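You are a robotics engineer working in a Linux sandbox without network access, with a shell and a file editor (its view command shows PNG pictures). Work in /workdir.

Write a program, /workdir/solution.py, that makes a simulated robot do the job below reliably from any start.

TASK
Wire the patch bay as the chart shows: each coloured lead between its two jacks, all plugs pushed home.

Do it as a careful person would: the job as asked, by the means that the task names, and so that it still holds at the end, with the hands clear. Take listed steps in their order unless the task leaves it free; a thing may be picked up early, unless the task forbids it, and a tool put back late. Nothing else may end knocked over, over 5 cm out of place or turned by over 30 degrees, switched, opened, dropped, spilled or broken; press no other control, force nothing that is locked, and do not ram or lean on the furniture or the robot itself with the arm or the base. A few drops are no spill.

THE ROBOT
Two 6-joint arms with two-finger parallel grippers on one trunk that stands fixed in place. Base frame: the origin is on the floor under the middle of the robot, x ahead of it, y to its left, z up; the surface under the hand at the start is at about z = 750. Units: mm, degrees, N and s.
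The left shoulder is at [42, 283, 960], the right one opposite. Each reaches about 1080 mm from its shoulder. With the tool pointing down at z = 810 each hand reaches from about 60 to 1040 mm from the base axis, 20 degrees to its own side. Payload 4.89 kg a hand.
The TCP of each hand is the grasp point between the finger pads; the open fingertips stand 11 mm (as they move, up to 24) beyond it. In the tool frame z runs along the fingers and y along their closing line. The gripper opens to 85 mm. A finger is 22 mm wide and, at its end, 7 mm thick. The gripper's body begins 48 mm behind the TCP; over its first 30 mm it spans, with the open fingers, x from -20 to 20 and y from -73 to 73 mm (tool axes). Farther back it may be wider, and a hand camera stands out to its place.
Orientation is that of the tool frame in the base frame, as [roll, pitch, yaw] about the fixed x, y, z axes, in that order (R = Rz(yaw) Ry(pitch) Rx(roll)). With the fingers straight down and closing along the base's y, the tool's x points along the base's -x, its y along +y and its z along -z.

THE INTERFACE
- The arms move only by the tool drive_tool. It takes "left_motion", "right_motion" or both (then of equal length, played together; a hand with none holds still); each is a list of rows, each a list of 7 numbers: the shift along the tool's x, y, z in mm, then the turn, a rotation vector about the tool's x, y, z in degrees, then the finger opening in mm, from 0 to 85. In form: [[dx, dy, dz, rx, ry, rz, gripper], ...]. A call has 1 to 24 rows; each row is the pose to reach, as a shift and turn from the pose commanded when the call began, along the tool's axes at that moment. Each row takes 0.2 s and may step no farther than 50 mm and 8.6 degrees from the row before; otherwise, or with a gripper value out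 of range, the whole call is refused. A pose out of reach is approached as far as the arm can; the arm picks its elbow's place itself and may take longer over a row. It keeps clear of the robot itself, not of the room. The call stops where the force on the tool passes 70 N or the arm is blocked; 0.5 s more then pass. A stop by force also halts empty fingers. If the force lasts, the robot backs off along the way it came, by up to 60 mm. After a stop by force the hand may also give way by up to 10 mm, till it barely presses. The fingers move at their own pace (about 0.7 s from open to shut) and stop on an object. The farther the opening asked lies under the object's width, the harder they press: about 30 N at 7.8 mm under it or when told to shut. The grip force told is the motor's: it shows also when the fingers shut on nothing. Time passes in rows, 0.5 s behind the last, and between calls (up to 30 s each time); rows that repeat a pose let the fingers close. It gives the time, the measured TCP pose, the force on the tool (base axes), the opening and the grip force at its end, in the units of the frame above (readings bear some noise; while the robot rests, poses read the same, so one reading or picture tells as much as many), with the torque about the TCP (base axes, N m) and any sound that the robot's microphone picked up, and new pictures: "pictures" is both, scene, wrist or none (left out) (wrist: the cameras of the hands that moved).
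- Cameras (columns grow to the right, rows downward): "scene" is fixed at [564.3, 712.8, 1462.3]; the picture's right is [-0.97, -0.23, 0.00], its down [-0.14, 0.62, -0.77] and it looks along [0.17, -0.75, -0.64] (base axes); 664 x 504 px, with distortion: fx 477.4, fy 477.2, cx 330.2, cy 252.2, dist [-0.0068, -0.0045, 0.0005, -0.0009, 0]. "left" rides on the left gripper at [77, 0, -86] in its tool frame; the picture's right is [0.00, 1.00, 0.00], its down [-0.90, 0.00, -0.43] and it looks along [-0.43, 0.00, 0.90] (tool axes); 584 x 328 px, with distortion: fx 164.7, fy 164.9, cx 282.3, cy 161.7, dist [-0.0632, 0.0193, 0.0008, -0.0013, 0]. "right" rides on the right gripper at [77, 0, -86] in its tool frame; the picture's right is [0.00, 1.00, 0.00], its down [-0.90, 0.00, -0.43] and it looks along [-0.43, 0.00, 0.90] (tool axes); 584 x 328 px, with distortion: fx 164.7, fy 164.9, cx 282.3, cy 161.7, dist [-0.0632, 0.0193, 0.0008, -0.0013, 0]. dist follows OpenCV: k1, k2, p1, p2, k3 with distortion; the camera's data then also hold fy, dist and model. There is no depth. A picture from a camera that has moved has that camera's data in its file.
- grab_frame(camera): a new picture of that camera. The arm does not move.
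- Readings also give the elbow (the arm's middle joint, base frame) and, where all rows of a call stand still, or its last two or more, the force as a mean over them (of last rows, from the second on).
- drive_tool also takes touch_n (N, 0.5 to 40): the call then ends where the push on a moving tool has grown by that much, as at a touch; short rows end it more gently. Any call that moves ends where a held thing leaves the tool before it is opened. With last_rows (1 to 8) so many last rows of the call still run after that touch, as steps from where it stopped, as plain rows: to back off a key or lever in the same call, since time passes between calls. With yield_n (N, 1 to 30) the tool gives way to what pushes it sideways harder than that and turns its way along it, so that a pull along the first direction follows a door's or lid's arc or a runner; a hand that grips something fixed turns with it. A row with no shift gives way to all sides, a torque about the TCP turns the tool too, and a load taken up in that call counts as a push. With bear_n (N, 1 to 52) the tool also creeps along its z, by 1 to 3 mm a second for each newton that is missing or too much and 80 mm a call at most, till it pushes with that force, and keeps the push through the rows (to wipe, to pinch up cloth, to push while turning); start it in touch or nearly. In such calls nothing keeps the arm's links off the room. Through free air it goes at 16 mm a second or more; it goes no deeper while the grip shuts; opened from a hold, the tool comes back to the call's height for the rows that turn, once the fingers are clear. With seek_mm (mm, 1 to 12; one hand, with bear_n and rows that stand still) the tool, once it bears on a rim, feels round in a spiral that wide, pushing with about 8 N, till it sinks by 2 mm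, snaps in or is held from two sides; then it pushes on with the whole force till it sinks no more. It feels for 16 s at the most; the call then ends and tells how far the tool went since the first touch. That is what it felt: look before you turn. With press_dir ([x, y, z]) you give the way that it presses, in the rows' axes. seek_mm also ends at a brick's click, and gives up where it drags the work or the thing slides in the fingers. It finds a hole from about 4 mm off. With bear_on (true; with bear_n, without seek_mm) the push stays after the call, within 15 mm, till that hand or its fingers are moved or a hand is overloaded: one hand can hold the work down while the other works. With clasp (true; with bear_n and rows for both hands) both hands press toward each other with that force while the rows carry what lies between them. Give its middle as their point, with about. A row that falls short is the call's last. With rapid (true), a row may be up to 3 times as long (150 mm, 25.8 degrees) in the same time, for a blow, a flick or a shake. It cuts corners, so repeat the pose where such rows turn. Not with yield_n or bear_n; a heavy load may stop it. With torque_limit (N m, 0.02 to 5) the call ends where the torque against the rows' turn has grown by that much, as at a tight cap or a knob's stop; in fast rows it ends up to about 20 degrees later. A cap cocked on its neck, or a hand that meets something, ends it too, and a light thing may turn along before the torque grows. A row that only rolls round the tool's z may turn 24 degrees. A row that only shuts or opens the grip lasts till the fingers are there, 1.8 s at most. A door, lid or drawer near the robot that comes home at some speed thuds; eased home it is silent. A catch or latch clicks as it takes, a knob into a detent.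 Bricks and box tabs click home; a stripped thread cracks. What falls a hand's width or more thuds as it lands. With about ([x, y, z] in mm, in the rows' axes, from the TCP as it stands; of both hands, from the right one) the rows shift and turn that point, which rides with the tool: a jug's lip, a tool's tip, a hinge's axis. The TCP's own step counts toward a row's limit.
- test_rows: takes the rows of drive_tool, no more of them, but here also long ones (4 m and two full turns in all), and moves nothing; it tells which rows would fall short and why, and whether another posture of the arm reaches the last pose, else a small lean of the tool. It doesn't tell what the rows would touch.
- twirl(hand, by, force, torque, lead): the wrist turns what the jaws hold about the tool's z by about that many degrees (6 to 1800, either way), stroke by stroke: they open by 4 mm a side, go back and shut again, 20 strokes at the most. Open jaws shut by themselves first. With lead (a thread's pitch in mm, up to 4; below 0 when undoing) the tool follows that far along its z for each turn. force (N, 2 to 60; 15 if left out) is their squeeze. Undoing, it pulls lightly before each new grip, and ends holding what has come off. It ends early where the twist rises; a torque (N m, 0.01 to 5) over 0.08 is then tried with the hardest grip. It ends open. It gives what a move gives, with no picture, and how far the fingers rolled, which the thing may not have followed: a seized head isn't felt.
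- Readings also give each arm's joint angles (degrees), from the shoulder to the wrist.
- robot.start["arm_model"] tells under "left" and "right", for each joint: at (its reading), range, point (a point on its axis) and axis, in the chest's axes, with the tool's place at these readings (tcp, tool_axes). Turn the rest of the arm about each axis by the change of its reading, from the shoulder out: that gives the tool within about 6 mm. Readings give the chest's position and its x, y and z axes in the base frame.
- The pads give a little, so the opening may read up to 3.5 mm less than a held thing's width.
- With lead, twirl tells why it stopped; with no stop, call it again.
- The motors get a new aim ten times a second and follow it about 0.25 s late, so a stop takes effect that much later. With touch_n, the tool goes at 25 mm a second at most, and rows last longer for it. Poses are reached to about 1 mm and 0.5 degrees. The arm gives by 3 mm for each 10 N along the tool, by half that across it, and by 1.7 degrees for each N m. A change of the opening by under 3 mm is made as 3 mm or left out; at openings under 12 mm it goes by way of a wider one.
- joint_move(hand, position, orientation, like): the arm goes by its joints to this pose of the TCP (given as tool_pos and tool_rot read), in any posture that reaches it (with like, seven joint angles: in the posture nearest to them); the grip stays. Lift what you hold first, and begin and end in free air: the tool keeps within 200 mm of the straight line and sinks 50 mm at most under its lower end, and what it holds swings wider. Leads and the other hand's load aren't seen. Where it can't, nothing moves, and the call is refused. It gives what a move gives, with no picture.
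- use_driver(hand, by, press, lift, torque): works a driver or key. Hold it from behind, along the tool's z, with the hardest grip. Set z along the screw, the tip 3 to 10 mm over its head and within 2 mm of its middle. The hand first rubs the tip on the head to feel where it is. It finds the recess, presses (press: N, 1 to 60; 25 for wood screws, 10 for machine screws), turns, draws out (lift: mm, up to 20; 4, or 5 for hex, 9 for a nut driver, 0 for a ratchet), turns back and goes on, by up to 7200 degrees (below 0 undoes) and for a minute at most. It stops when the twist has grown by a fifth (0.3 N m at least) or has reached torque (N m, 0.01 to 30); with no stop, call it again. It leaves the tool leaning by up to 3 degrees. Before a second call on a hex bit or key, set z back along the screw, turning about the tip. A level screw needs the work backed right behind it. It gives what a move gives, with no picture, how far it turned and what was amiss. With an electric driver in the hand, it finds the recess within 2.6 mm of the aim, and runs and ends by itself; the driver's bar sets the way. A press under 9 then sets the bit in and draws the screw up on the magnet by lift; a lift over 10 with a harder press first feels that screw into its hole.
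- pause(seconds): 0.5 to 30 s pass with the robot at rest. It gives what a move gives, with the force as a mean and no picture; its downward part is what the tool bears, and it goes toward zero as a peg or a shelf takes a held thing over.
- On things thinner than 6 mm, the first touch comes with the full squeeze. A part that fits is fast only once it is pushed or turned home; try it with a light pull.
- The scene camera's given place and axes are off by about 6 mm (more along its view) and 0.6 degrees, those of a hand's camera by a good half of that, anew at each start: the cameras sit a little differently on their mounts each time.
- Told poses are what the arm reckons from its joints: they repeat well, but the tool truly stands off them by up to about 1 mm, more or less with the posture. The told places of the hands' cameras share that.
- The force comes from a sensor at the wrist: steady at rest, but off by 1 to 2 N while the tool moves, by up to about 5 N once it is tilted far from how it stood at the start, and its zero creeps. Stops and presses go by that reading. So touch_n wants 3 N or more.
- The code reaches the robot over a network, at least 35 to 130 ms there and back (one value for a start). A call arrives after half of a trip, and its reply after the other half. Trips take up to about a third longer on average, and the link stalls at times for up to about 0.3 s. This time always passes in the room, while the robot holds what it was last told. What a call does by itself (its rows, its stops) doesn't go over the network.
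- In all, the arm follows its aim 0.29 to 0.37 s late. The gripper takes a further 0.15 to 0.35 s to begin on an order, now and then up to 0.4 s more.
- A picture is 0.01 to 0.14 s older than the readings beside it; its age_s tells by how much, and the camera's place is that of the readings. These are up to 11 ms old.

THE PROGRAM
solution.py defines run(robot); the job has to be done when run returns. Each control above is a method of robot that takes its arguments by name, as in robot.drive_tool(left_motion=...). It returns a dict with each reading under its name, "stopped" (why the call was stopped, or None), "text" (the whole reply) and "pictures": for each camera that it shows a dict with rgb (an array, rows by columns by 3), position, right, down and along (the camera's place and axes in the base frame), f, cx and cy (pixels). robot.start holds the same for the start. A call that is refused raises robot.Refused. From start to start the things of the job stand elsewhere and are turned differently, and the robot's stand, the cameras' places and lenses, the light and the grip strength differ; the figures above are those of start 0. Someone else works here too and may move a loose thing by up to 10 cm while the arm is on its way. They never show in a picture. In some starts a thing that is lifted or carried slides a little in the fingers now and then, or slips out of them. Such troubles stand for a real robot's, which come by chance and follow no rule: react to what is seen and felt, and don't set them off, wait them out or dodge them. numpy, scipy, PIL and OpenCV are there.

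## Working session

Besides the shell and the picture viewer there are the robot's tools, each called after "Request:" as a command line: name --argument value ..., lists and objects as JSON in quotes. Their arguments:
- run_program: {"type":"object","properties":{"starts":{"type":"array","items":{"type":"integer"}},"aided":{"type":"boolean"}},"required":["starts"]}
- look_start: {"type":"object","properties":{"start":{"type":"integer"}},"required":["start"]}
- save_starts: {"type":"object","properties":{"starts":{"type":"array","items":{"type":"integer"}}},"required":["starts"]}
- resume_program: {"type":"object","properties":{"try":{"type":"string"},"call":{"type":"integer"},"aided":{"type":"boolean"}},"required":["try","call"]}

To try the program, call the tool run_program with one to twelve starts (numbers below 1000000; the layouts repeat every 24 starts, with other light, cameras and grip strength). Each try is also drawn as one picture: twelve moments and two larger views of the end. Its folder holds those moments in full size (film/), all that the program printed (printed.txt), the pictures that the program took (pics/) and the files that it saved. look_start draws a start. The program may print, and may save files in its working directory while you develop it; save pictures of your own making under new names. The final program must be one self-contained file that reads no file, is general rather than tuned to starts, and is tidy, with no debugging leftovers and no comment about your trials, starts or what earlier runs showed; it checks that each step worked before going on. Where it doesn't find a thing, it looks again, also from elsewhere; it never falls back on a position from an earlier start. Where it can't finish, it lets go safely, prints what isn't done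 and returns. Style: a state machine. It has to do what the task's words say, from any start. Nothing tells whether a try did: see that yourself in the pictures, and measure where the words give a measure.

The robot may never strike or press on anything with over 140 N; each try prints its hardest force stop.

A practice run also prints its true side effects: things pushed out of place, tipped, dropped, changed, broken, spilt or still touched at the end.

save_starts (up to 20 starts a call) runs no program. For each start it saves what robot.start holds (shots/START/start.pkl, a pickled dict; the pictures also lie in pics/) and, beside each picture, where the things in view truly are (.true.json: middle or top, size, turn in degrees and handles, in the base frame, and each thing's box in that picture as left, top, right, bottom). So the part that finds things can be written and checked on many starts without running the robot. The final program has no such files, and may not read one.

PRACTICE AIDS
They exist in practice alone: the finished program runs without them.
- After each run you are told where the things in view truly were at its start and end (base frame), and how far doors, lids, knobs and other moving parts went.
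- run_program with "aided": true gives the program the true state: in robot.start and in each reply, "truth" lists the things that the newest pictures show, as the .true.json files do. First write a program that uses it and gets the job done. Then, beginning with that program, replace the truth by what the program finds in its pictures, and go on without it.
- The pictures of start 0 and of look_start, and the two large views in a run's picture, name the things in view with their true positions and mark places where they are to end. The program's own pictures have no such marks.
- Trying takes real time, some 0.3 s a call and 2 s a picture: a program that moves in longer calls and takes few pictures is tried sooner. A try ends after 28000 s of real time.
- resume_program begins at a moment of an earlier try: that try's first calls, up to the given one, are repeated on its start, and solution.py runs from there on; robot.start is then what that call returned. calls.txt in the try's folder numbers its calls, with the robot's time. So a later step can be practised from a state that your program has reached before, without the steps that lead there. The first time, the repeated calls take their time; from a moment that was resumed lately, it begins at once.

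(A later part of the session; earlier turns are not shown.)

```bash
cd /workdir && mkdir -p bak/r018 && cp parts/* bak/r018/ && cat parts/a_base.py parts/b_hand.py parts/c_view.py
```

```text
"""Wire the patch bay as its chart shows."""
import collections
import contextlib
import copy
import dataclasses
import functools
import itertools

import cv2
import numpy as np
from scipy import ndimage, optimize, sparse
from scipy.sparse import csgraph
from scipy.spatial import ConvexHull, cKDTree
from scipy.spatial.transform import Rotation

# ---------------------------------------------------------------- parts (mm)

UP = np.array([0.0, 0.0, 1.0])
TABLE_Z = 750.0
BAY_HEIGHT, BAY_HALF = 52.0, np.array([178.0, 68.0])
COLUMNS, PITCH, ROW_GAP = 8, 40.0, 64.0
OUT, IN = 0, 1
JACKS = list(itertools.product((OUT, IN), range(COLUMNS)))
BARREL_R, BARREL_HALF, SHAFT, CONE = 7.0, 16.0, 30.0, 12.0
TIP = BARREL_HALF + SHAFT
CORD_R, CORD_LENGTH = 2.5, 248.0
LEG, LEG_GAP, ARCH_HEIGHT = 146.0, 40.0, 170.0
PANEL_Z = TABLE_Z + BAY_HEIGHT
CHART_WIDTH, CHART_LENGTH, CHART_LEAN = 420.0, 300.0, 30.0
CHART_PITCH, CHART_ROWS = 43.8, (221.0, 152.0)
CAMERA_AT = np.array([77.0, 0.0, -86.0])
CAMERA_TILT = 25.4
FAR = 99.0


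class Setback(Exception):
    """A step did not work; the lead is looked at afresh."""


class Snag(Setback):
    """A cord holds the hand back."""


# ------------------------------------------------------------------ geometry

def unit(v):
    v = np.asarray(v, float)
    return v / np.maximum(np.linalg.norm(v, axis=-1, keepdims=True), 1e-12)


def dot(a, b):
    return np.sum(a * b, axis=-1)


def flat(v):
    return np.asarray(v, float) * [1.0, 1.0, 0.0]


def heading(degrees):
    a = np.radians(degrees)
    return np.stack([np.cos(a), np.sin(a), np.zeros_like(a)], -1)


def bearing(v):
    return np.degrees(np.arctan2(v[..., 1], v[..., 0]))


def wrap(degrees, low=-180.0):
    return (degrees - low) % 360.0 + low


def angle_between(a, b):
    return np.degrees(np.arccos(np.clip(dot(unit(a), unit(b)), -1.0, 1.0)))


def spin(vector_degrees):
    return Rotation.from_rotvec(vector_degrees, degrees=True).as_matrix()


def spin_of(matrix):
    return Rotation.from_matrix(matrix).as_rotvec(degrees=True)


def swing(a, b):
    """The least rotation that turns one direction into another."""
    return spin(unit(np.cross(a, b)) * angle_between(a, b)[..., None])


def frame(z, x):
    """Axes (as columns) with the given z and an x as near as possible to the given one."""
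    z, x = np.broadcast_arrays(unit(z), np.asarray(x, float))
    x = unit(x - z * dot(x, z)[..., None])
    return np.stack([x, np.cross(z, x), z], -1)


def segment_distance(points, a, b):
    d = b - a
    t = np.clip(dot(points - a, d) / np.maximum(dot(d, d), 1e-9), 0.0, 1.0)
    return np.linalg.norm(points - a - t[..., None] * d, axis=-1)


def turned(R, vectors):
    return np.einsum("...ij,...j->...i", R, vectors)


def ramp(v, low, high):
    return np.clip((v - low) / (high - low), 0.0, 1.0)


class Box:
    def __init__(self, centre, axes, half):
        self.centre, self.axes, self.half = np.asarray(centre, float), axes, np.asarray(half, float)

    def distance(self, points):
        q = np.abs((points - self.centre) @ self.axes) - self.half
        beyond = np.maximum(q, 0.0)
        deepest = np.maximum(np.maximum(q[..., 0], q[..., 1]), q[..., 2])
        return np.sqrt(np.einsum("...i,...i->...", beyond, beyond)) + np.minimum(deepest, 0.0)

    def rim(self, spacing):
        """Points round the edge of the face that the box's third axis points to."""
        corners = self.half * np.array([[-1, -1, 1], [1, -1, 1], [1, 1, 1], [-1, 1, 1], [-1, -1, 1]])
        sides = [np.linspace(a, b, int(np.linalg.norm(b - a) / spacing), endpoint=False)
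                 for a, b in zip(corners, corners[1:])]
        return self.centre + np.concatenate(sides) @ self.axes.T


# ---------------------------------------------------------------- kinematics

class Kinematics:
    """Closed-form kinematics of one arm with its elbow up, from the robot's own arm model."""

    def __init__(self, start, hand):
        model = start["arm_model"][hand]
        chest = np.array(start["chest axes"], float).T
        origin = np.array(start["chest position"], float)
        self.used = [i for i, axis in enumerate(model["axis"]) if np.linalg.norm(axis) > 0.5]
        self.at = np.array(model["at"], float)[self.used]
        self.limits = np.array(model["range"], float)[self.used]
        point = np.array(model["point"], float)[self.used] @ chest.T + origin
        axis = unit(np.array(model["axis"], float)[self.used] @ chest.T)
        tcp = chest @ model["tcp"] + origin
        tool = chest @ np.array(model["tool_axes"], float).T
        self.base = point[0]
        pitch = unit(flat(axis[1]))
        ahead = np.cross(pitch, UP)
        self.upper = np.hypot((point[2] - point[1]) @ ahead, point[2][2] - point[1][2])
        self.fore = np.hypot((point[3] - point[2]) @ ahead, point[3][2] - point[2][2])
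        self.hand_length = abs((tcp - point[4]) @ tool[:, 2])
        wrist = tcp - self.hand_length * tool[:, 2]
        self.offset = (wrist - self.base) @ pitch
        self.wrist_link = np.linalg.norm(wrist - point[4])
        self.link_sign = np.sign(np.cross(tool[:, 2], pitch) @ (wrist - point[4]))
        self.signs = np.sign([axis[0] @ UP, axis[1] @ pitch, axis[2] @ pitch, axis[3] @ pitch,
                              axis[4] @ np.cross(pitch, tool[:, 2]), axis[5] @ tool[:, 2]])
        self.zero = self._angles(tcp, tool)[0]

    def _angles(self, p, R):
        """Geometric joint angles, spare reach and the places of elbow, both wrist knuckles and wrist."""
        z = R[..., 2]
        wrist = p - self.hand_length * z
        w = wrist - self.base
        span = np.maximum(np.hypot(w[..., 0], w[..., 1]), abs(self.offset) + 1.0)
        swing = bearing(w) - np.degrees(np.arcsin(self.offset / span))
        ahead = heading(swing)
        pitch = np.cross(UP, ahead)
        link = unit(np.cross(z, pitch)) * self.link_sign
        knuckle = wrist - self.wrist_link * link
        r, h = dot(knuckle - self.base, ahead), knuckle[..., 2] - self.base[2]
        d = np.hypot(r, h)
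        bend = np.arccos(np.clip((d * d - self.upper ** 2 - self.fore ** 2)
                                 / (2 * self.upper * self.fore), -1.0, 1.0))
        lift = np.arctan2(r, h) - np.arctan2(self.fore * np.sin(bend), self.upper + self.fore * np.cos(bend))
        nod = np.arctan2(dot(link, ahead), link[..., 2]) - lift - bend
        roll = np.degrees(np.arctan2(dot(R[..., 0], np.cross(z, link)), dot(R[..., 0], link)))
        angles = np.stack([swing, np.degrees(lift), np.degrees(bend), np.degrees(nod),
                           angle_between(z, pitch), roll], -1)
        elbow = self.base + self.upper * (np.sin(lift)[..., None] * ahead + np.cos(lift)[..., None] * UP)
        joints = np.stack([elbow, knuckle - self.offset * pitch, knuckle, wrist], -2)
        return angles, self.upper + self.fore - d, joints

    def solve(self, p, R):
        """Joint readings, the room left to the nearest limit (below 0: out of reach) and joint places."""
        angles, spare, joints = self._angles(np.asarray(p, float), R)
        q = wrap(self.at + self.signs * (angles - self.zero), self.limits.mean(1) - 180.0)
        room = np.minimum(q - self.limits[:, 0], self.limits[:, 1] - q).min(-1) - 2.0
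        upright = np.minimum(angles[..., 4], 180.0 - angles[..., 4]) - 18.0
        return q, np.minimum(np.minimum(room, upright), spare - 6.0), joints

    def pose(self, q):
        """TCP and tool axes at the given joint readings."""
        swing, lift, bend, nod, side, roll = np.moveaxis(self.zero + self.signs * (q - self.at), -1, 0)
        ahead = heading(swing)
        pitch = np.cross(UP, ahead)

        def leaning(degrees):
            a = np.radians(degrees)[..., None]
            return np.sin(a) * ahead + np.cos(a) * UP

        s, r = np.radians(side)[..., None], np.radians(roll)[..., None]
        link = leaning(lift + bend + nod)
        z = np.cos(s) * pitch + np.sin(s) * np.cross(pitch, link) * self.link_sign
        p = (self.base + self.upper * leaning(lift) + self.fore * leaning(lift + bend) + self.offset * pitch
             + self.wrist_link * link + self.hand_length * z)
        return p, frame(z, np.cos(r) * link + np.sin(r) * np.cross(z, link))


# ---------------------------------------------------------- shape of the hand

def fingertip_reach(opening):
    """How far the fingertips stand beyond the TCP."""
    return np.sqrt(57.5 ** 2 - (opening / 2 - 5.7) ** 2) - 33.2


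def hand_parts(opening):
    """Convex parts of the hand in tool axes, each as eight corners."""
    h, tip = opening / 2, fingertip_reach(opening)
    crank = np.radians(-7.0 + 52.0 * (1 - opening / 85))
    knee = np.array([30.6 + 31.5 * np.cos(crank), -83.5 + 31.5 * np.sin(crank)])

    def slab(x_low, y_low, z_low, x_high, y_high, z_high):
        return np.array([[sx * x, y, z] for x, ys, z in ((x_low, y_low, z_low), (x_high, y_high, z_high))
                         for sx in (-1, 1) for y in ys])

    finger = [slab(11, (h, h + 8), tip, 11, (h, h + 11), tip - 32),
              slab(11, (h, h + 11), tip - 32, 13.5, (h, h + 31), tip - 47),
              slab(19.5, (h + 1, h + 15), tip - 38, 19.5, (6, 20), -80),
              slab(13.5, (h + 18, h + 32), tip - 47, 12, (knee[0] - 8, knee[0] + 7), knee[1]),
              slab(14, (20, knee[0] + 7), knee[1], 14, (20, 40), -92)]
    palm = [slab(20, (-38, 38), -64, 34, (-38, 38), -82), slab(34, (-38, 38), -82, 38, (-38, 38), -142)]
    return finger + [part * [1, -1, 1] for part in finger] + palm


def camera_body():
    """The hand camera's housing and its stalk, in tool axes."""
    axes = spin([0.0, -CAMERA_TILT, 0.0])
    housing = [CAMERA_AT + axes @ [x, y, z] for z in (3, -28) for x in (-22, 22) for y in (-22, 22)]
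    stalk = [[x + dx, y, z] for x, z in ((80, -112), (36, -135)) for dx in (-10, 10) for y in (-10, 10)]
    return [np.array(housing), np.array(stalk, float)]


class HandShape:
    """Distances to the hand in tool axes. The gap between the fingers counts as part of it."""
    LOW, HIGH, STEP, NEAR = np.array([-80.0, -104.0, -190.0]), np.array([150.0, 104.0, 64.0]), 2.0, 36.0

    def __init__(self, opening):
        gap = [[x, y, z] for x in (-11, 11) for y in (-opening / 2, opening / 2) for z in (fingertip_reach(opening), -64)]
        self.gap = Box([0.0, 0.0, -22.0], np.eye(3), [14.0, opening / 2 + 3.0, 44.0])
        parts = hand_parts(opening) + camera_body()
        self.corners = np.unique(np.concatenate(parts).round(1), axis=0)
        self.field = np.full(self._cell(self.HIGH) + 1, FAR, np.float32)
        for part in parts + [np.array(gap, float)]:
            low = np.maximum(self._cell(part.min(0) - self.NEAR), 1)
            high = np.minimum(self._cell(part.max(0) + self.NEAR), np.array(self.field.shape) - 1)
            x, y, z = (self.LOW[k] + self.STEP * np.arange(low[k], high[k], dtype=np.float32) for k in range(3))
            planes = np.unique(ConvexHull(part).equations.round(4), axis=0)
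            faces = functools.reduce(np.maximum, (a * x[:, None, None] + b * y[:, None] + c * z + d for a, b, c, d in planes))
            beyond = [np.maximum(np.maximum(part[:, k].min() - v, v - part[:, k].max()), 0.0) for k, v in enumerate((x, y, z))]
            bounds = np.sqrt(beyond[0][:, None, None] ** 2 + beyond[1][:, None] ** 2 + beyond[2] ** 2)
            block = self.field[low[0]:high[0], low[1]:high[1], low[2]:high[2]]
            np.minimum(block, np.where(bounds > 0, np.maximum(faces, bounds), faces), out=block)

    def _cell(self, points):
        return np.rint((points - self.LOW) / self.STEP).astype(np.int32)

    def between_fingers(self, points):
        return np.all(np.abs(points - self.gap.centre) < self.gap.half, axis=-1)

    def distance(self, points):
        cell = np.clip(self._cell(points), 0, np.array(self.field.shape, np.int32) - 1)
        return self.field[cell[..., 0], cell[..., 1], cell[..., 2]]


hand_shape = functools.lru_cache(maxsize=None)(HandShape)


def arm_links(base, joints, p, R):
    """The arm's links as (one end, other end, radius, number of balls that fill it)."""
    elbow, outer, inner, wrist = np.moveaxis(joints, -2, 0)
    side, z = unit(inner - outer), R[..., 2]
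    return [(base + 138 * side, elbow + 138 * side, 60.0, 5), (elbow, elbow + 160 * side, 62.0, 3),
            (elbow - 15 * side, outer - 20 * side, 50.0, 8), (outer - 30 * side, inner, 48.0, 4),
            (inner + 30 * unit(inner - wrist), wrist, 48.0, 4), (wrist - 30 * z, p - 150 * z, 45.0, 4)]


def link_balls(links):
    centres = [a + (b - a) * t for a, b, _, count in links for t in np.linspace(0, 1, count)]
    return np.stack(centres, -2), np.concatenate([[radius] * count for _, _, radius, count in links])

# ------------------------------------------------------------------- pictures

MAT_TINT = np.array([0.905, 1.0, 0.81])
HUES = {"red": (3, 9), "orange": (25, 8), "yellow": (47, 10), "green": (135, 22),
        "blue": (218, 20), "purple": (278, 25)}
COLOURS = list(HUES) + ["white"]
CAMERA_AXES = spin([0.0, -CAMERA_TILT, 0.0]) @ np.array([[0, -1.0, 0], [1, 0, 0], [0, 0, 1]])


def mat_pixels(hsv):
    return (hsv[..., 0] > 60) & (hsv[..., 0] < 170) & (hsv[..., 1] > 0.08) & (hsv[..., 1] < 0.4) & (hsv[..., 2] > 0.14)


class Camera:
    """What is learnt of one camera: its colour cast and how it truly sits on its mount."""

    def __init__(self, name, picture):
        self.name = name
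        self.mount = np.zeros(6)
        self.gain, self.mat_level, self.mat_share = np.ones(3, np.float32), 0.45, 0.0
        self.balance(picture["rgb"])

    def balance(self, rgb):
        smooth = cv2.blur(rgb.astype(np.float32) / 255, (7, 7))
        mat = mat_pixels(cv2.cvtColor(smooth, cv2.COLOR_RGB2HSV))
        if mat.mean() > 0.05:
            tint = np.median(smooth[mat] / smooth[mat][:, 1:2], axis=0)
            self.mat_level = float(np.median(smooth[mat][:, 1]))
            if mat.mean() > 0.6 * self.mat_share:
                self.gain, self.mat_share = (MAT_TINT / tint).astype(np.float32), max(mat.mean(), self.mat_share)


class View:
    """One picture, with its geometry and the colours found in it."""

    def __init__(self, camera, picture, opening=None):
        self.camera = camera
        camera.balance(picture["rgb"])
        self.rgb = picture["rgb"].astype(np.float32) / 255 * camera.gain
        self.mat_level = camera.mat_level
        self.grey = self.rgb.mean(-1)
        self.hsv = cv2.cvtColor(cv2.GaussianBlur(self.rgb, (0, 0), 0.6), cv2.COLOR_RGB2HSV)
        self.told_place = np.array(picture["position"], float)
        self.told_axes = frame(picture["along"], picture["right"])
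        self.focal = np.array([picture["f"], picture.get("fy", picture["f"])], float)
        self.centre = np.array([picture["cx"], picture["cy"]], float)
        self.dist = np.array(picture.get("dist", np.zeros(5)), float)
        self.masks, self.layers = {}, {}
        self.on_chart = self.on_bay = np.zeros(self.grey.shape, np.float32)
        self.clear = np.ones(self.grey.shape, np.float32)
        if opening is not None:
            self._blank_fingers(opening)

    def _blank_fingers(self, opening):
        axes, place = CAMERA_AXES @ spin(self.camera.mount[3:]), CAMERA_AT + CAMERA_AXES @ self.camera.mount[:3]
        blocked = np.zeros(self.grey.shape, np.uint8)
        for part in hand_parts(opening):
            local = (part - place) @ axes
            local[:, 2] = np.maximum(local[:, 2], 12.0)
            corners = local[:, :2] / local[:, 2:]
            corners = np.where(np.linalg.norm(corners, axis=1, keepdims=True) < 2, self._pixels(local),
                               self.centre + 0.95 * self.focal * corners)
            cv2.fillConvexPoly(blocked, cv2.convexHull(corners.round().astype(np.int32)), 1)
        dark = cv2.dilate((self.hsv[..., 2] < 0.22).astype(np.uint8), np.ones((3, 3), np.uint8))
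        blocked = cv2.erode(blocked, np.ones((5, 5), np.uint8)) | cv2.dilate(blocked, np.ones((9, 9), np.uint8)) & dark
        self.clear[blocked > 0] = 0.0

    def pose(self, mount=None):
        mount = self.camera.mount if mount is None else mount
        return self.told_place + self.told_axes @ mount[:3], self.told_axes @ spin(mount[3:])

    def _pixels(self, local):
        xy = np.clip(local[..., :2] / np.maximum(local[..., 2:], 1e-3), -2.6, 2.6)
        x, y = xy[..., 0], xy[..., 1]
        k1, k2, p1, p2, k3 = self.dist
        r = x * x + y * y
        scale = np.maximum(1 + r * (k1 + r * (k2 + r * k3)), 0.8)
        bent = np.stack([x * scale + 2 * p1 * x * y + p2 * (r + 2 * x * x),
                         y * scale + p1 * (r + 2 * y * y) + 2 * p2 * x * y], -1)
        return np.where(local[..., 2:] > 1.0, bent * self.focal + self.centre, -1e4)

    def project(self, points, mount=None):
        place, axes = self.pose(mount)
        return self._pixels((np.asarray(points, float) - place) @ axes)

    def cover(self, points, border=2):
        """The pixels that a convex body with these points on it covers."""
        place, axes = self.pose()
        local = (points - place) @ axes
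        local = local[np.linalg.norm(local[:, :2], axis=1) < 2.6 * local[:, 2]]
        covered = np.zeros(self.grey.shape, np.uint8)
        if len(local) > 2:
            cv2.fillConvexPoly(covered, cv2.convexHull(self._pixels(local).round().astype(np.int32)), 1)
        return cv2.dilate(covered, np.ones((2 * border + 1,) * 2, np.uint8)).astype(np.float32)

    def sample(self, points, *images):
        """The images' values where the points show; 0 outside the picture."""
        uv = self.project(points).astype(np.float32)
        shape, count = uv.shape[:-1], uv[..., 0].size
        uv = np.pad(uv.reshape(-1, 2), ((0, -count % 256), (0, 0))).reshape(-1, 256, 2)
        values = [cv2.remap(image, uv, None, cv2.INTER_LINEAR).reshape((-1,) + image.shape[2:])[:count]
                  .reshape(shape + image.shape[2:]) for image in images]
        return values[0] if len(values) == 1 else values

    def core_hue(self):
        """The hue of the most vivid pixels nearby; the blurred edge of one lead may have the hue of another."""
        weight = (self.hsv[..., 1:2] * self.hsv[..., 2:] ** 0.5) ** 5 + 1e-7
        vivid = cv2.GaussianBlur(self.rgb * weight, (0, 0), 1.0) / cv2.GaussianBlur(weight, (0, 0), 1.0)[..., None]
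        return cv2.cvtColor(vivid, cv2.COLOR_RGB2HSV)[..., 0]

    def mask(self, colour):
        """How well each pixel fits a lead's colour, from 0 to 1."""
        if colour not in self.masks:
            hue, saturation, value = np.moveaxis(self.hsv, -1, 0)
            if colour == "shaded white":
                red, green, blue = np.moveaxis(cv2.GaussianBlur(self.rgb, (0, 0), 0.8) + 0.002, -1, 0)
                fit = (ramp(np.abs(red / green - 1.03), 0.1, 0.05) * ramp(np.abs(blue / red - 0.89), 0.11, 0.06)
                       * ramp(green / self.mat_level, 0.35, 0.55))
                fit = np.maximum(fit, self.mask("white"))
            elif colour == "white":
                red, green, blue = np.moveaxis(cv2.GaussianBlur(self.rgb, (0, 0), 0.6), -1, 0)
                level = np.minimum(np.minimum(red, green), blue) / self.mat_level
                above = cv2.morphologyEx(level, cv2.MORPH_TOPHAT, cv2.getStructuringElement(cv2.MORPH_ELLIPSE, (29, 29)))
                greenness = 1 - (red + blue) / np.maximum(2 * green, 0.02)
                fit = ramp(above, 0.15, 0.55) * ramp(saturation, 0.32, 0.22) * ramp(greenness, 0.125, 0.085)
            else:
                middle, width = HUES[colour]
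                chroma = saturation * value / (value + 0.03)
                off = np.maximum(np.abs(wrap(hue - middle)), np.abs(wrap(self.core_hue - middle)))
                fit = ramp(off, 1.5 * width, width) * ramp(value, 0.05, 0.11)
                fit = fit * (ramp(chroma, 0.26, 0.46) if colour == "green" else ramp(chroma, 0.16, 0.46))
            self.masks[colour] = fit.astype(np.float32)
        return self.masks[colour]

    def layer(self, colour, low=False):
        """A colour's mask and where it can be trusted; `low` is for things on the table, which the bay may hide."""
        if (colour, low) not in self.layers:
            others = np.max([self.mask(other) for other in HUES if other != colour], axis=0)
            solid = cv2.erode(others, np.ones((3, 3), np.uint8))
            known = self.clear * (1 - self.on_chart) * (1 - low * self.on_bay) * ramp(solid, 0.9, 0.6)
            own = self.mask("shaded white" if colour == "white" and not low else colour)
            self.layers[colour, low] = np.dstack([cv2.GaussianBlur(own, (0, 0), 0.7), known]).astype(np.float32)
        return self.layers[colour, low]

    def shades(self):
        """Brightness and tint, scaled so that a step of 1 is a clear edge; then how white a pixel is, and whether it shows."""
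        red, green, blue = np.moveaxis(np.log(cv2.GaussianBlur(self.rgb, (0, 0), 0.6) + 0.03), -1, 0)
        tints = cv2.GaussianBlur(np.dstack([red - blue, red + blue - 2 * green]), (0, 0), 0.8)
        white = (ramp(np.abs(tints[..., 0] - 0.06), 0.26, 0.14) * ramp(np.abs(tints[..., 1] + 0.04), 0.22, 0.12)
                 * ramp(self.grey / self.mat_level, 0.35, 0.6))
        return np.dstack([3.0 * green, 6.0 * tints, white * self.clear]).astype(np.float32)


def plane_grid(centre, axes, half, step):
    """Points on a plane; the first index runs along axes[:, 0], the second along axes[:, 1]."""
    a, b = (np.arange(-round(h / step), round(h / step) + 1) * step for h in half)
    return centre + a[:, None, None] * axes[:, 0] + b[None, :, None] * axes[:, 1]
```

```bash
cd /workdir && cat parts/d_room.py parts/f_arm.py
```

```text
# ------------------------------------------------------------- table and bay

class Table:
    """The green top. Its axes point away from the robot and to the left; a wall runs along its right edge."""

    def __init__(self, views):
        step = 5.0
        grid = plane_grid(np.array([600.0, 0.0, TABLE_Z]), np.eye(3), (1100, 1400), step)
        green = np.zeros(grid.shape[:2], bool)
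        for view in views:
            hsv = cv2.cvtColor(cv2.blur(view.rgb, (3, 3)), cv2.COLOR_RGB2HSV)
            mat = mat_pixels(hsv) & (hsv[..., 1] > 0.13) & (np.abs(hsv[..., 0] - 95) < 25)
            place = view.pose()[0]
            steep = np.linalg.norm(flat(grid - place), axis=-1) < 2.2 * (place[2] - TABLE_Z)
            green |= ndimage.binary_opening((view.sample(grid, mat * view.clear) > 0.5) & steep, np.ones((5, 5)))
        labels, count = ndimage.label(ndimage.binary_closing(green, np.ones((9, 9))))
        if count == 0:
            raise Setback("the table is not in view")
        points = grid[labels == 1 + np.argmax(np.bincount(labels.ravel())[1:])]

        def extent(yaw):
            local = points @ frame(UP, heading(yaw))
            return np.percentile(local[:, :2], [0.3, 99.7], axis=0) + [[-4.0], [4.0]]

        def edge_sharpness(yaw):
            local = points @ frame(UP, heading(yaw))
            counts = [np.histogram(local[:, k], np.arange(-2000, 2000, 10.0))[0] for k in (0, 1)]
            return sum(np.sum(np.diff(ndimage.gaussian_filter1d(c.astype(float), 1.5)) ** 2) for c in counts)

        facing = bearing(points.mean(0))
        yaw = max(facing + np.arange(-44, 45, 0.5), key=edge_sharpness)
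        self.axes = frame(UP, heading(yaw))
        (self.front, self.right), (self.back, self.left) = extent(yaw)

    def point(self, depth, side, height=0.0):
        return self.axes @ [depth, side, TABLE_Z + height]

    def block(self, depths, sides, heights):
        low, high = (self.point(*corner) for corner in zip(depths, sides, heights))
        return Box((low + high) / 2, self.axes, np.abs((high - low) @ self.axes) / 2)

    def surroundings(self):
        """The top, the wall on the right with the board that hangs on it, and the things kept along the back."""
        far = 3000.0
        return [self.block((-far, far), (-far, far), (-far, 0.0)),
                self.block((-far, far), (-far, self.right + 12), (-far, far)),
                self.block((self.front - 345, self.front + 345), (-far, self.right + 70), (242.0, far)),
                self.block((self.front + 660, far), (-far, far), (-far, 280.0))]

    def margin(self, points):
        """Distance to the nearest edge, below 0 off the table."""
        depth, side, _ = np.moveaxis(points @ self.axes, -1, 0)
        return np.min([depth - self.front, self.back - depth, side - self.right, self.left - side], axis=0)


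def ring_response(image, step):
    """Peaks at bright rings with a dark hole, in a top view with `step` mm a pixel."""
    n = int(12 / step)
    radius = np.hypot(*np.mgrid[-n:n + 1, -n:n + 1]) * step
    level = np.sqrt(np.maximum(image, 0.0))

    def zone(weight):
        return cv2.filter2D(level, -1, (weight / weight.sum()).astype(np.float32))

    hole = zone(ramp(radius, 3.5, 2.0))
    ring = ramp(np.abs(radius - 6.2), 2.4, 1.2)
    around = zone(ramp(np.abs(radius - 11.0), 1.8, 0.8))
    y, x = np.mgrid[-n:n + 1, -n:n + 1]
    halves = [zone(ring * (side >= 0)) for side in (x, -x, y, -y)]
    return 0.5 * (np.min(halves, axis=0) + zone(ring)) - 0.6 * hole - 0.4 * around


class Bay:
    """The patch bay. Its axes run along the rows to the right, from the IN row to the OUT row, and up."""

    def __init__(self, centre, yaw):
        self.centre, self.yaw = np.array(centre, float), float(yaw)

    @property
    def axes(self):
        return frame(UP, heading(self.yaw))

    def jack(self, jack):
        row, column = jack
        return self.centre + self.axes @ [(column - (COLUMNS - 1) / 2) * PITCH, (0.5 - row) * ROW_GAP, 0.0]

    def jacks(self):
        return np.array([self.jack(j) for j in JACKS])

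    def box(self):
        return Box(self.centre - UP * BAY_HEIGHT / 2, self.axes, np.r_[BAY_HALF, BAY_HEIGHT / 2])

    def sunk(self, tips):
        """How deep these tips would be in the case, where there is no jack to take them."""
        off_jack = np.linalg.norm(flat(tips[..., None, :] - self.jacks()), axis=-1).min(-1)
        return np.maximum(-2.0 - self.box().distance(tips), 0.0) * ramp(off_jack, 4.0, 8.0)


def match_pattern(layers, size, pattern, yaws, edge):
    """Slides a weighted pattern of (layer, cell offset, weight) over top views: (cell, yaw, strength)."""
    n = size - 2 * edge
    best = (None, 0.0, -np.inf)
    for yaw in yaws:
        total = np.zeros((n, n), np.float32)
        for layer, offset, weight in pattern(yaw):
            i, j = np.round(offset[:2]).astype(int) + edge
            total += weight * layers[layer][i:i + n, j:j + n]
        i, j = np.unravel_index(np.argmax(total), total.shape)
        if total[i, j] > best[2]:
            best = ((i + edge, j + edge), yaw, float(total[i, j]))
    return best


def search_bay(views, centre, half, yaws, seated, step=2.0, slack=0):
    """Best match in the views of the open jacks and the plugs that are seated, each within the slack: (bay, strength)."""
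    grid = plane_grid(flat(centre) + UP * PANEL_Z, np.eye(3), (half + 190, half + 190), step)
    layers, disc = collections.defaultdict(float), cv2.getStructuringElement(cv2.MORPH_ELLIPSE, (2 * int(slack / step) + 1,) * 2)
    for view in views:
        grey, clear = view.sample(grid, view.grey, view.clear)
        shown = {colour: 0.05 * view.sample(grid + UP * BARREL_HALF, view.mask(colour)) for colour in seated.values()}
        shown[None] = np.clip(ring_response(grey, step), -0.02, 0.1) * (cv2.erode(clear, np.ones((9, 9))) > 0.9)
        for key, layer in shown.items():
            layers[key] += cv2.GaussianBlur(cv2.dilate(layer, disc), (0, 0), 0.8 + slack / 3) / len(views)

    def pattern(yaw):
        bay = Bay(np.zeros(3), yaw)
        return ([(seated.get(jack), bay.jack(jack) / step, 1 / len(JACKS)) for jack in JACKS]
                + [(None, bay.jack(beyond) / step, -1 / len(JACKS)) for beyond in itertools.product((OUT, IN), (-1, COLUMNS))])

    cell, yaw, strength = match_pattern(layers, len(grid), pattern, yaws, int(190 / step))
    return Bay(grid[cell], yaw), strength


def sight_jacks(view, bay, reach=5.0, skip=()):
    """The open jacks that show clearly near their expected places: [(view, jack, pixel)]."""
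    step, found = 0.5, []
    place = view.pose()[0]
    for jack in JACKS:
        way = bay.jack(jack) - place
        if jack in skip or angle_between(way, -UP) > 58 or np.linalg.norm(way) > 340:
            continue
        grid = plane_grid(bay.jack(jack), bay.axes, (reach + 12, reach + 12), step)
        grey, clear = view.sample(grid, view.grey, view.clear)
        response = ring_response(grey, step)[24:-24, 24:-24]
        i, j = np.unravel_index(np.argmax(response), response.shape)
        inside = 0 < i < len(response) - 1 and 0 < j < len(response) - 1
        if not inside or response[i, j] < 0.1 or clear[i + 4:i + 45, j + 4:j + 45].min() < 0.9:
            continue
        shift = [0.5 * (a - c) / (a - 2 * b + c - 1e-9) for a, b, c in (response[i - 1:i + 2, j], response[i, j - 1:j + 2])]
        found.append((view, jack, view.project(grid[i + 24, j + 24] + step * bay.axes[:, :2] @ shift)))
    return found


def fit_bay(sightings, bay, camera=None):
    """The bay's pose that explains the sightings; with a camera given, that camera's mount is fitted too."""
    groups = [(view, list(group)) for view, group in itertools.groupby(sightings, key=lambda s: s[0])]
    slack = np.r_[0.8, 0.8, 0.8, 0.15, 0.15, 0.15]

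    def misfit(x):
        trial = Bay(bay.centre + x[:3], bay.yaw + x[3])
        parts = [x[:4] / [30.0, 30.0, 0.2, 5.0], x[4:10] / np.r_[3.0, 3.0, 5.0, 0.4, 0.4, 0.4]]
        for k, (view, group) in enumerate(groups):
            own = x[10 + 6 * k:16 + 6 * k]
            mount = (x[4:10] if view.camera is camera else view.camera.mount) + own * slack
            error = view.project([trial.jack(jack) for _, jack, _ in group], mount) - [pixel for _, _, pixel in group]
            parts += [np.arcsinh(error.ravel() / 0.4), own * 2.0]
        return np.concatenate(parts)

    x = optimize.least_squares(misfit, np.r_[np.zeros(4), camera.mount if camera else np.zeros(6), np.zeros(6 * len(groups))]).x
    if camera is not None:
        camera.mount = x[4:10]
    return Bay(bay.centre + flat(x[:3]), bay.yaw + x[3])


# ---------------------------------------------------------------------- chart

class Chart:
    """The leaning chart. Its axes run to the right, up its face and out of it."""

    def __init__(self, foot, yaw):
        self.foot, self.yaw = np.array(foot, float), float(yaw)
        self.axes = frame(UP, heading(yaw)) @ spin([90.0 - CHART_LEAN, 0.0, 0.0])

    def spot(self, row, column):
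        return self.foot + self.axes @ [(column - (COLUMNS - 1) / 2) * CHART_PITCH, CHART_ROWS[row], 0.0]

    def pattern(self):
        """The printed jacks count for a place, the paper between them against it."""
        spots = [(row, self.spot(row, column), 1 / len(JACKS)) for row, column in JACKS]
        return spots + [(row, self.spot(row, column - 0.5), -1 / len(JACKS))
                        for row in (OUT, IN) for column in range(COLUMNS + 1)]

    def box(self, border=0.0):
        """The board with the stand behind it."""
        return Box(self.foot + self.axes @ [0.0, CHART_LENGTH / 2, -100.0], self.axes,
                   np.array([CHART_WIDTH / 2, CHART_LENGTH / 2, 100.0]) + border)

    def read(self, view):
        """The wiring {colour: its two jacks}, or None if this view does not show it beyond doubt."""
        patch = plane_grid(np.zeros(3), self.axes, (2.0, 2.0), 2.0).reshape(-1, 3)
        wiring = {}
        for row, column in JACKS:
            spot = self.spot(row, column) + patch
            beside = np.concatenate([self.spot(row, column + side) + patch for side in (-0.5, 0.5)])
            if view.sample(np.concatenate([spot, beside]), view.clear).min() < 0.9:
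                return None
            fits = {colour: view.sample(spot, view.mask(colour)).mean() for colour in HUES}
            colour = max(fits, key=fits.get)
            if fits[colour] < 0.4:
                shade = view.sample(spot, view.grey).mean() / max(np.median(view.sample(beside, view.grey)), 0.01)
                colour = "white" if shade > 0.9 else None
            if colour:
                wiring.setdefault(colour, []).append((row, column))
        return wiring if wiring and all(len(jacks) == 2 for jacks in wiring.values()) else None


def ink(view):
    return cv2.GaussianBlur(np.max([view.mask(colour) for colour in HUES], axis=0), (0, 0), 1.6) * view.clear


def search_chart(view, centre, half, yaws, step=3.0):
    """Best match of the printed jack map in one view: (chart, strength)."""
    grid = plane_grid(flat(centre) + UP * TABLE_Z, np.eye(3), (half + 240, half + 240), step)
    image = ink(view)
    layers = [view.sample(grid + UP * Chart(np.zeros(3), 0.0).spot(row, 0)[2], image) for row in (OUT, IN)]
    cell, yaw, strength = match_pattern(
        layers, len(grid), lambda yaw: [(row, spot / step, weight) for row, spot, weight in Chart(np.zeros(3), yaw).pattern()],
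        yaws, int(240 / step))
    return Chart(grid[cell], yaw), strength


# ----------------------------------------------------------------------- arms

WIDE, OPEN, NARROW, SHUT = 85.0, 28.0, 20.0, 0.0
TUG_N = 4.0


def straight(p0, R0, p1, R1, step=20.0, turn_step=6.0):
    """Poses along a straight line, without the first."""
    turn = spin_of(R0.T @ R1)
    n = int(max(1, np.ceil(np.linalg.norm(p1 - p0) / step), np.ceil(np.linalg.norm(turn) / turn_step)))
    t = np.arange(1, n + 1)[:, None] / n
    return p0 + (p1 - p0) * t, R0 @ spin(turn * t)


class Arm:
    """One arm: its latest readings, its moves and its camera."""

    def __init__(self, robot, name):
        self.robot, self.name = robot, name
        self.kinematics = Kinematics(robot.start, name)
        self.camera = Camera(name, robot.start["pictures"][name])
        self.sounds = []
        self.read(robot.start)
        self.opening = min(WIDE, self.width)
        self.parked, self.tether = False, None
        self.stand_by()

    def read(self, reply):
        self.p = np.array(reply[self.name + "_tool_pos"], float)
        self.R = Rotation.from_euler("xyz", reply[self.name + "_tool_rot"], degrees=True).as_matrix()
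        self.force = np.array(reply[self.name + "_ft_force"], float)
        self.width = float(reply[self.name + "_gripper_width"])
        self.sounds += [line for line in reply.get("text", "").splitlines() if line.startswith("heard")]
        self.q, _, joints = self.kinematics.solve(self.p, self.R)
        self.links = arm_links(self.kinematics.base, joints, self.p, self.R)
        self.reply = reply  #D

    def stand_by(self):
        """Notes the room that the arm takes up here, where it waits whenever the other one works."""
        hand = [self.p, self.p - 80 * self.R[:, 2], self.p + self.R @ CAMERA_AT]
        self.waiting = cKDTree(np.concatenate([link_balls(self.links)[0], hand]))

    @property
    def span(self):
        """The opening of the hand's shape to reckon with."""
        return next(width for width in (14.0, NARROW, OPEN, WIDE) if width > min(self.width, WIDE) - 3.0)

    def heard(self, sound):
        return any(sound in line for line in self.sounds)

    def forget(self, sound):
        """Tells how often a sound was heard since it was last forgotten."""
        count = sum(sound in line for line in self.sounds)
        self.sounds = [line for line in self.sounds if sound not in line]
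        return count

    def drive(self, rows, **options):
        """Plays the rows; gives the reason if the arm was stopped."""
        try:
            reply = self.robot.drive_tool(**{self.name + "_motion": rows}, pictures="none", **options)
        except self.robot.Refused as refusal:
            raise Setback(f"a move was refused: {refusal}") from refusal
        self.parked = False
        before = len(self.sounds)  #D
        self.read(reply)
        if len(self.sounds) > before: note("    sound", self.sounds[before:])  #D
        return reply["stopped"]

    def row(self, shift, turn):
        """A row for a shift and a turn given in base axes."""
        return [*map(float, self.R.T @ shift), *map(float, self.R.T @ turn), float(self.opening)]

    def follow(self, places, axes, **options):
        """Goes through the poses; gives the reason if the arm was stopped."""
        poses = list(zip(places, axes))
        while poses:
            poses = list(zip(*straight(self.p, self.R, *poses[0], 45.0, 8.0))) + poses[1:]
            batch, poses = poses[:24], poses[24:]
            stopped = self.drive([self.row(p - self.p, spin_of(R @ self.R.T)) for p, R in batch], **options)
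            if stopped:
                return stopped
            if np.linalg.norm(self.p - batch[-1][0]) > 20:
                return "the arm fell short"
        return None

    def move(self, places, axes, **options):
        stopped = self.follow(places, axes, **options)
        if stopped:
            raise Setback(stopped)

    def line(self, p, R=None, step=15.0, **options):
        self.move(*straight(self.p, self.R, p, self.R if R is None else R, step), **options)

    def creep(self, places, axes, limit):
        """Goes slowly through the poses, and gives up where something resists with the given force."""
        poses = list(zip(places, axes))
        for _ in range(3):
            before = self.force
            stopped = self.follow(*zip(*poses), touch_n=limit)
            if not stopped:
                return
            note("    creep stop", stopped[:90], (self.force - before).round(1), self.p.round())  #D
            if "force" not in stopped:
                break
            nearest = np.argmin([np.linalg.norm(p - self.p) + 2 * np.linalg.norm(spin_of(R @ self.R.T)) for p, R in poses])
            poses = poses[nearest:]
        raise Setback(stopped)

    def feel_along(self, places, axes, undo=False):
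        """Goes slowly through the poses. If a cord holds the hand back, it retraces its way: till that is slack, or all of it."""
        places, axes, reached = np.r_[[self.p], places], np.r_[[self.R], axes], 0
        for _ in range(4):
            stopped = self.follow(places[reached:], axes[reached:], touch_n=TUG_N)
            if not stopped:
                return
            if "force" not in stopped:
                raise Setback(stopped)
            gaps = np.linalg.norm(places - self.p, axis=1) + 2 * np.linalg.norm(spin_of(axes @ self.R.T), axis=1)
            pull, last = self.force, np.argmin(gaps)
            reached = max(last - 4, 0)
            self.move(places[reached:last + 1][::-1], axes[reached:last + 1][::-1])
            note("    tug", stopped[:120], pull.round(1), self.force.round(1), self.p.round(), last)  #D
            if np.linalg.norm(pull - self.force) > 0.5 * TUG_N:
                break
        if undo:
            self.follow(places[reached::-1], axes[reached::-1], touch_n=TUG_N)
        raise Snag("a cord holds the hand back")

    def settle(self, p, R):
        """Takes out what is left between the measured pose and the wanted one."""
        for _ in range(2):
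            if np.linalg.norm(self.p - p) < 0.5 and np.linalg.norm(spin_of(self.R.T @ R)) < 0.5:
                return
            self.line(p, R)

    def wait(self, seconds):
        self.read(self.robot.pause(seconds=seconds))

    def grip(self, opening):
        if opening != self.opening:
            self.opening = opening
            self.drive([self.row(np.zeros(3), np.zeros(3))] * 3)
```

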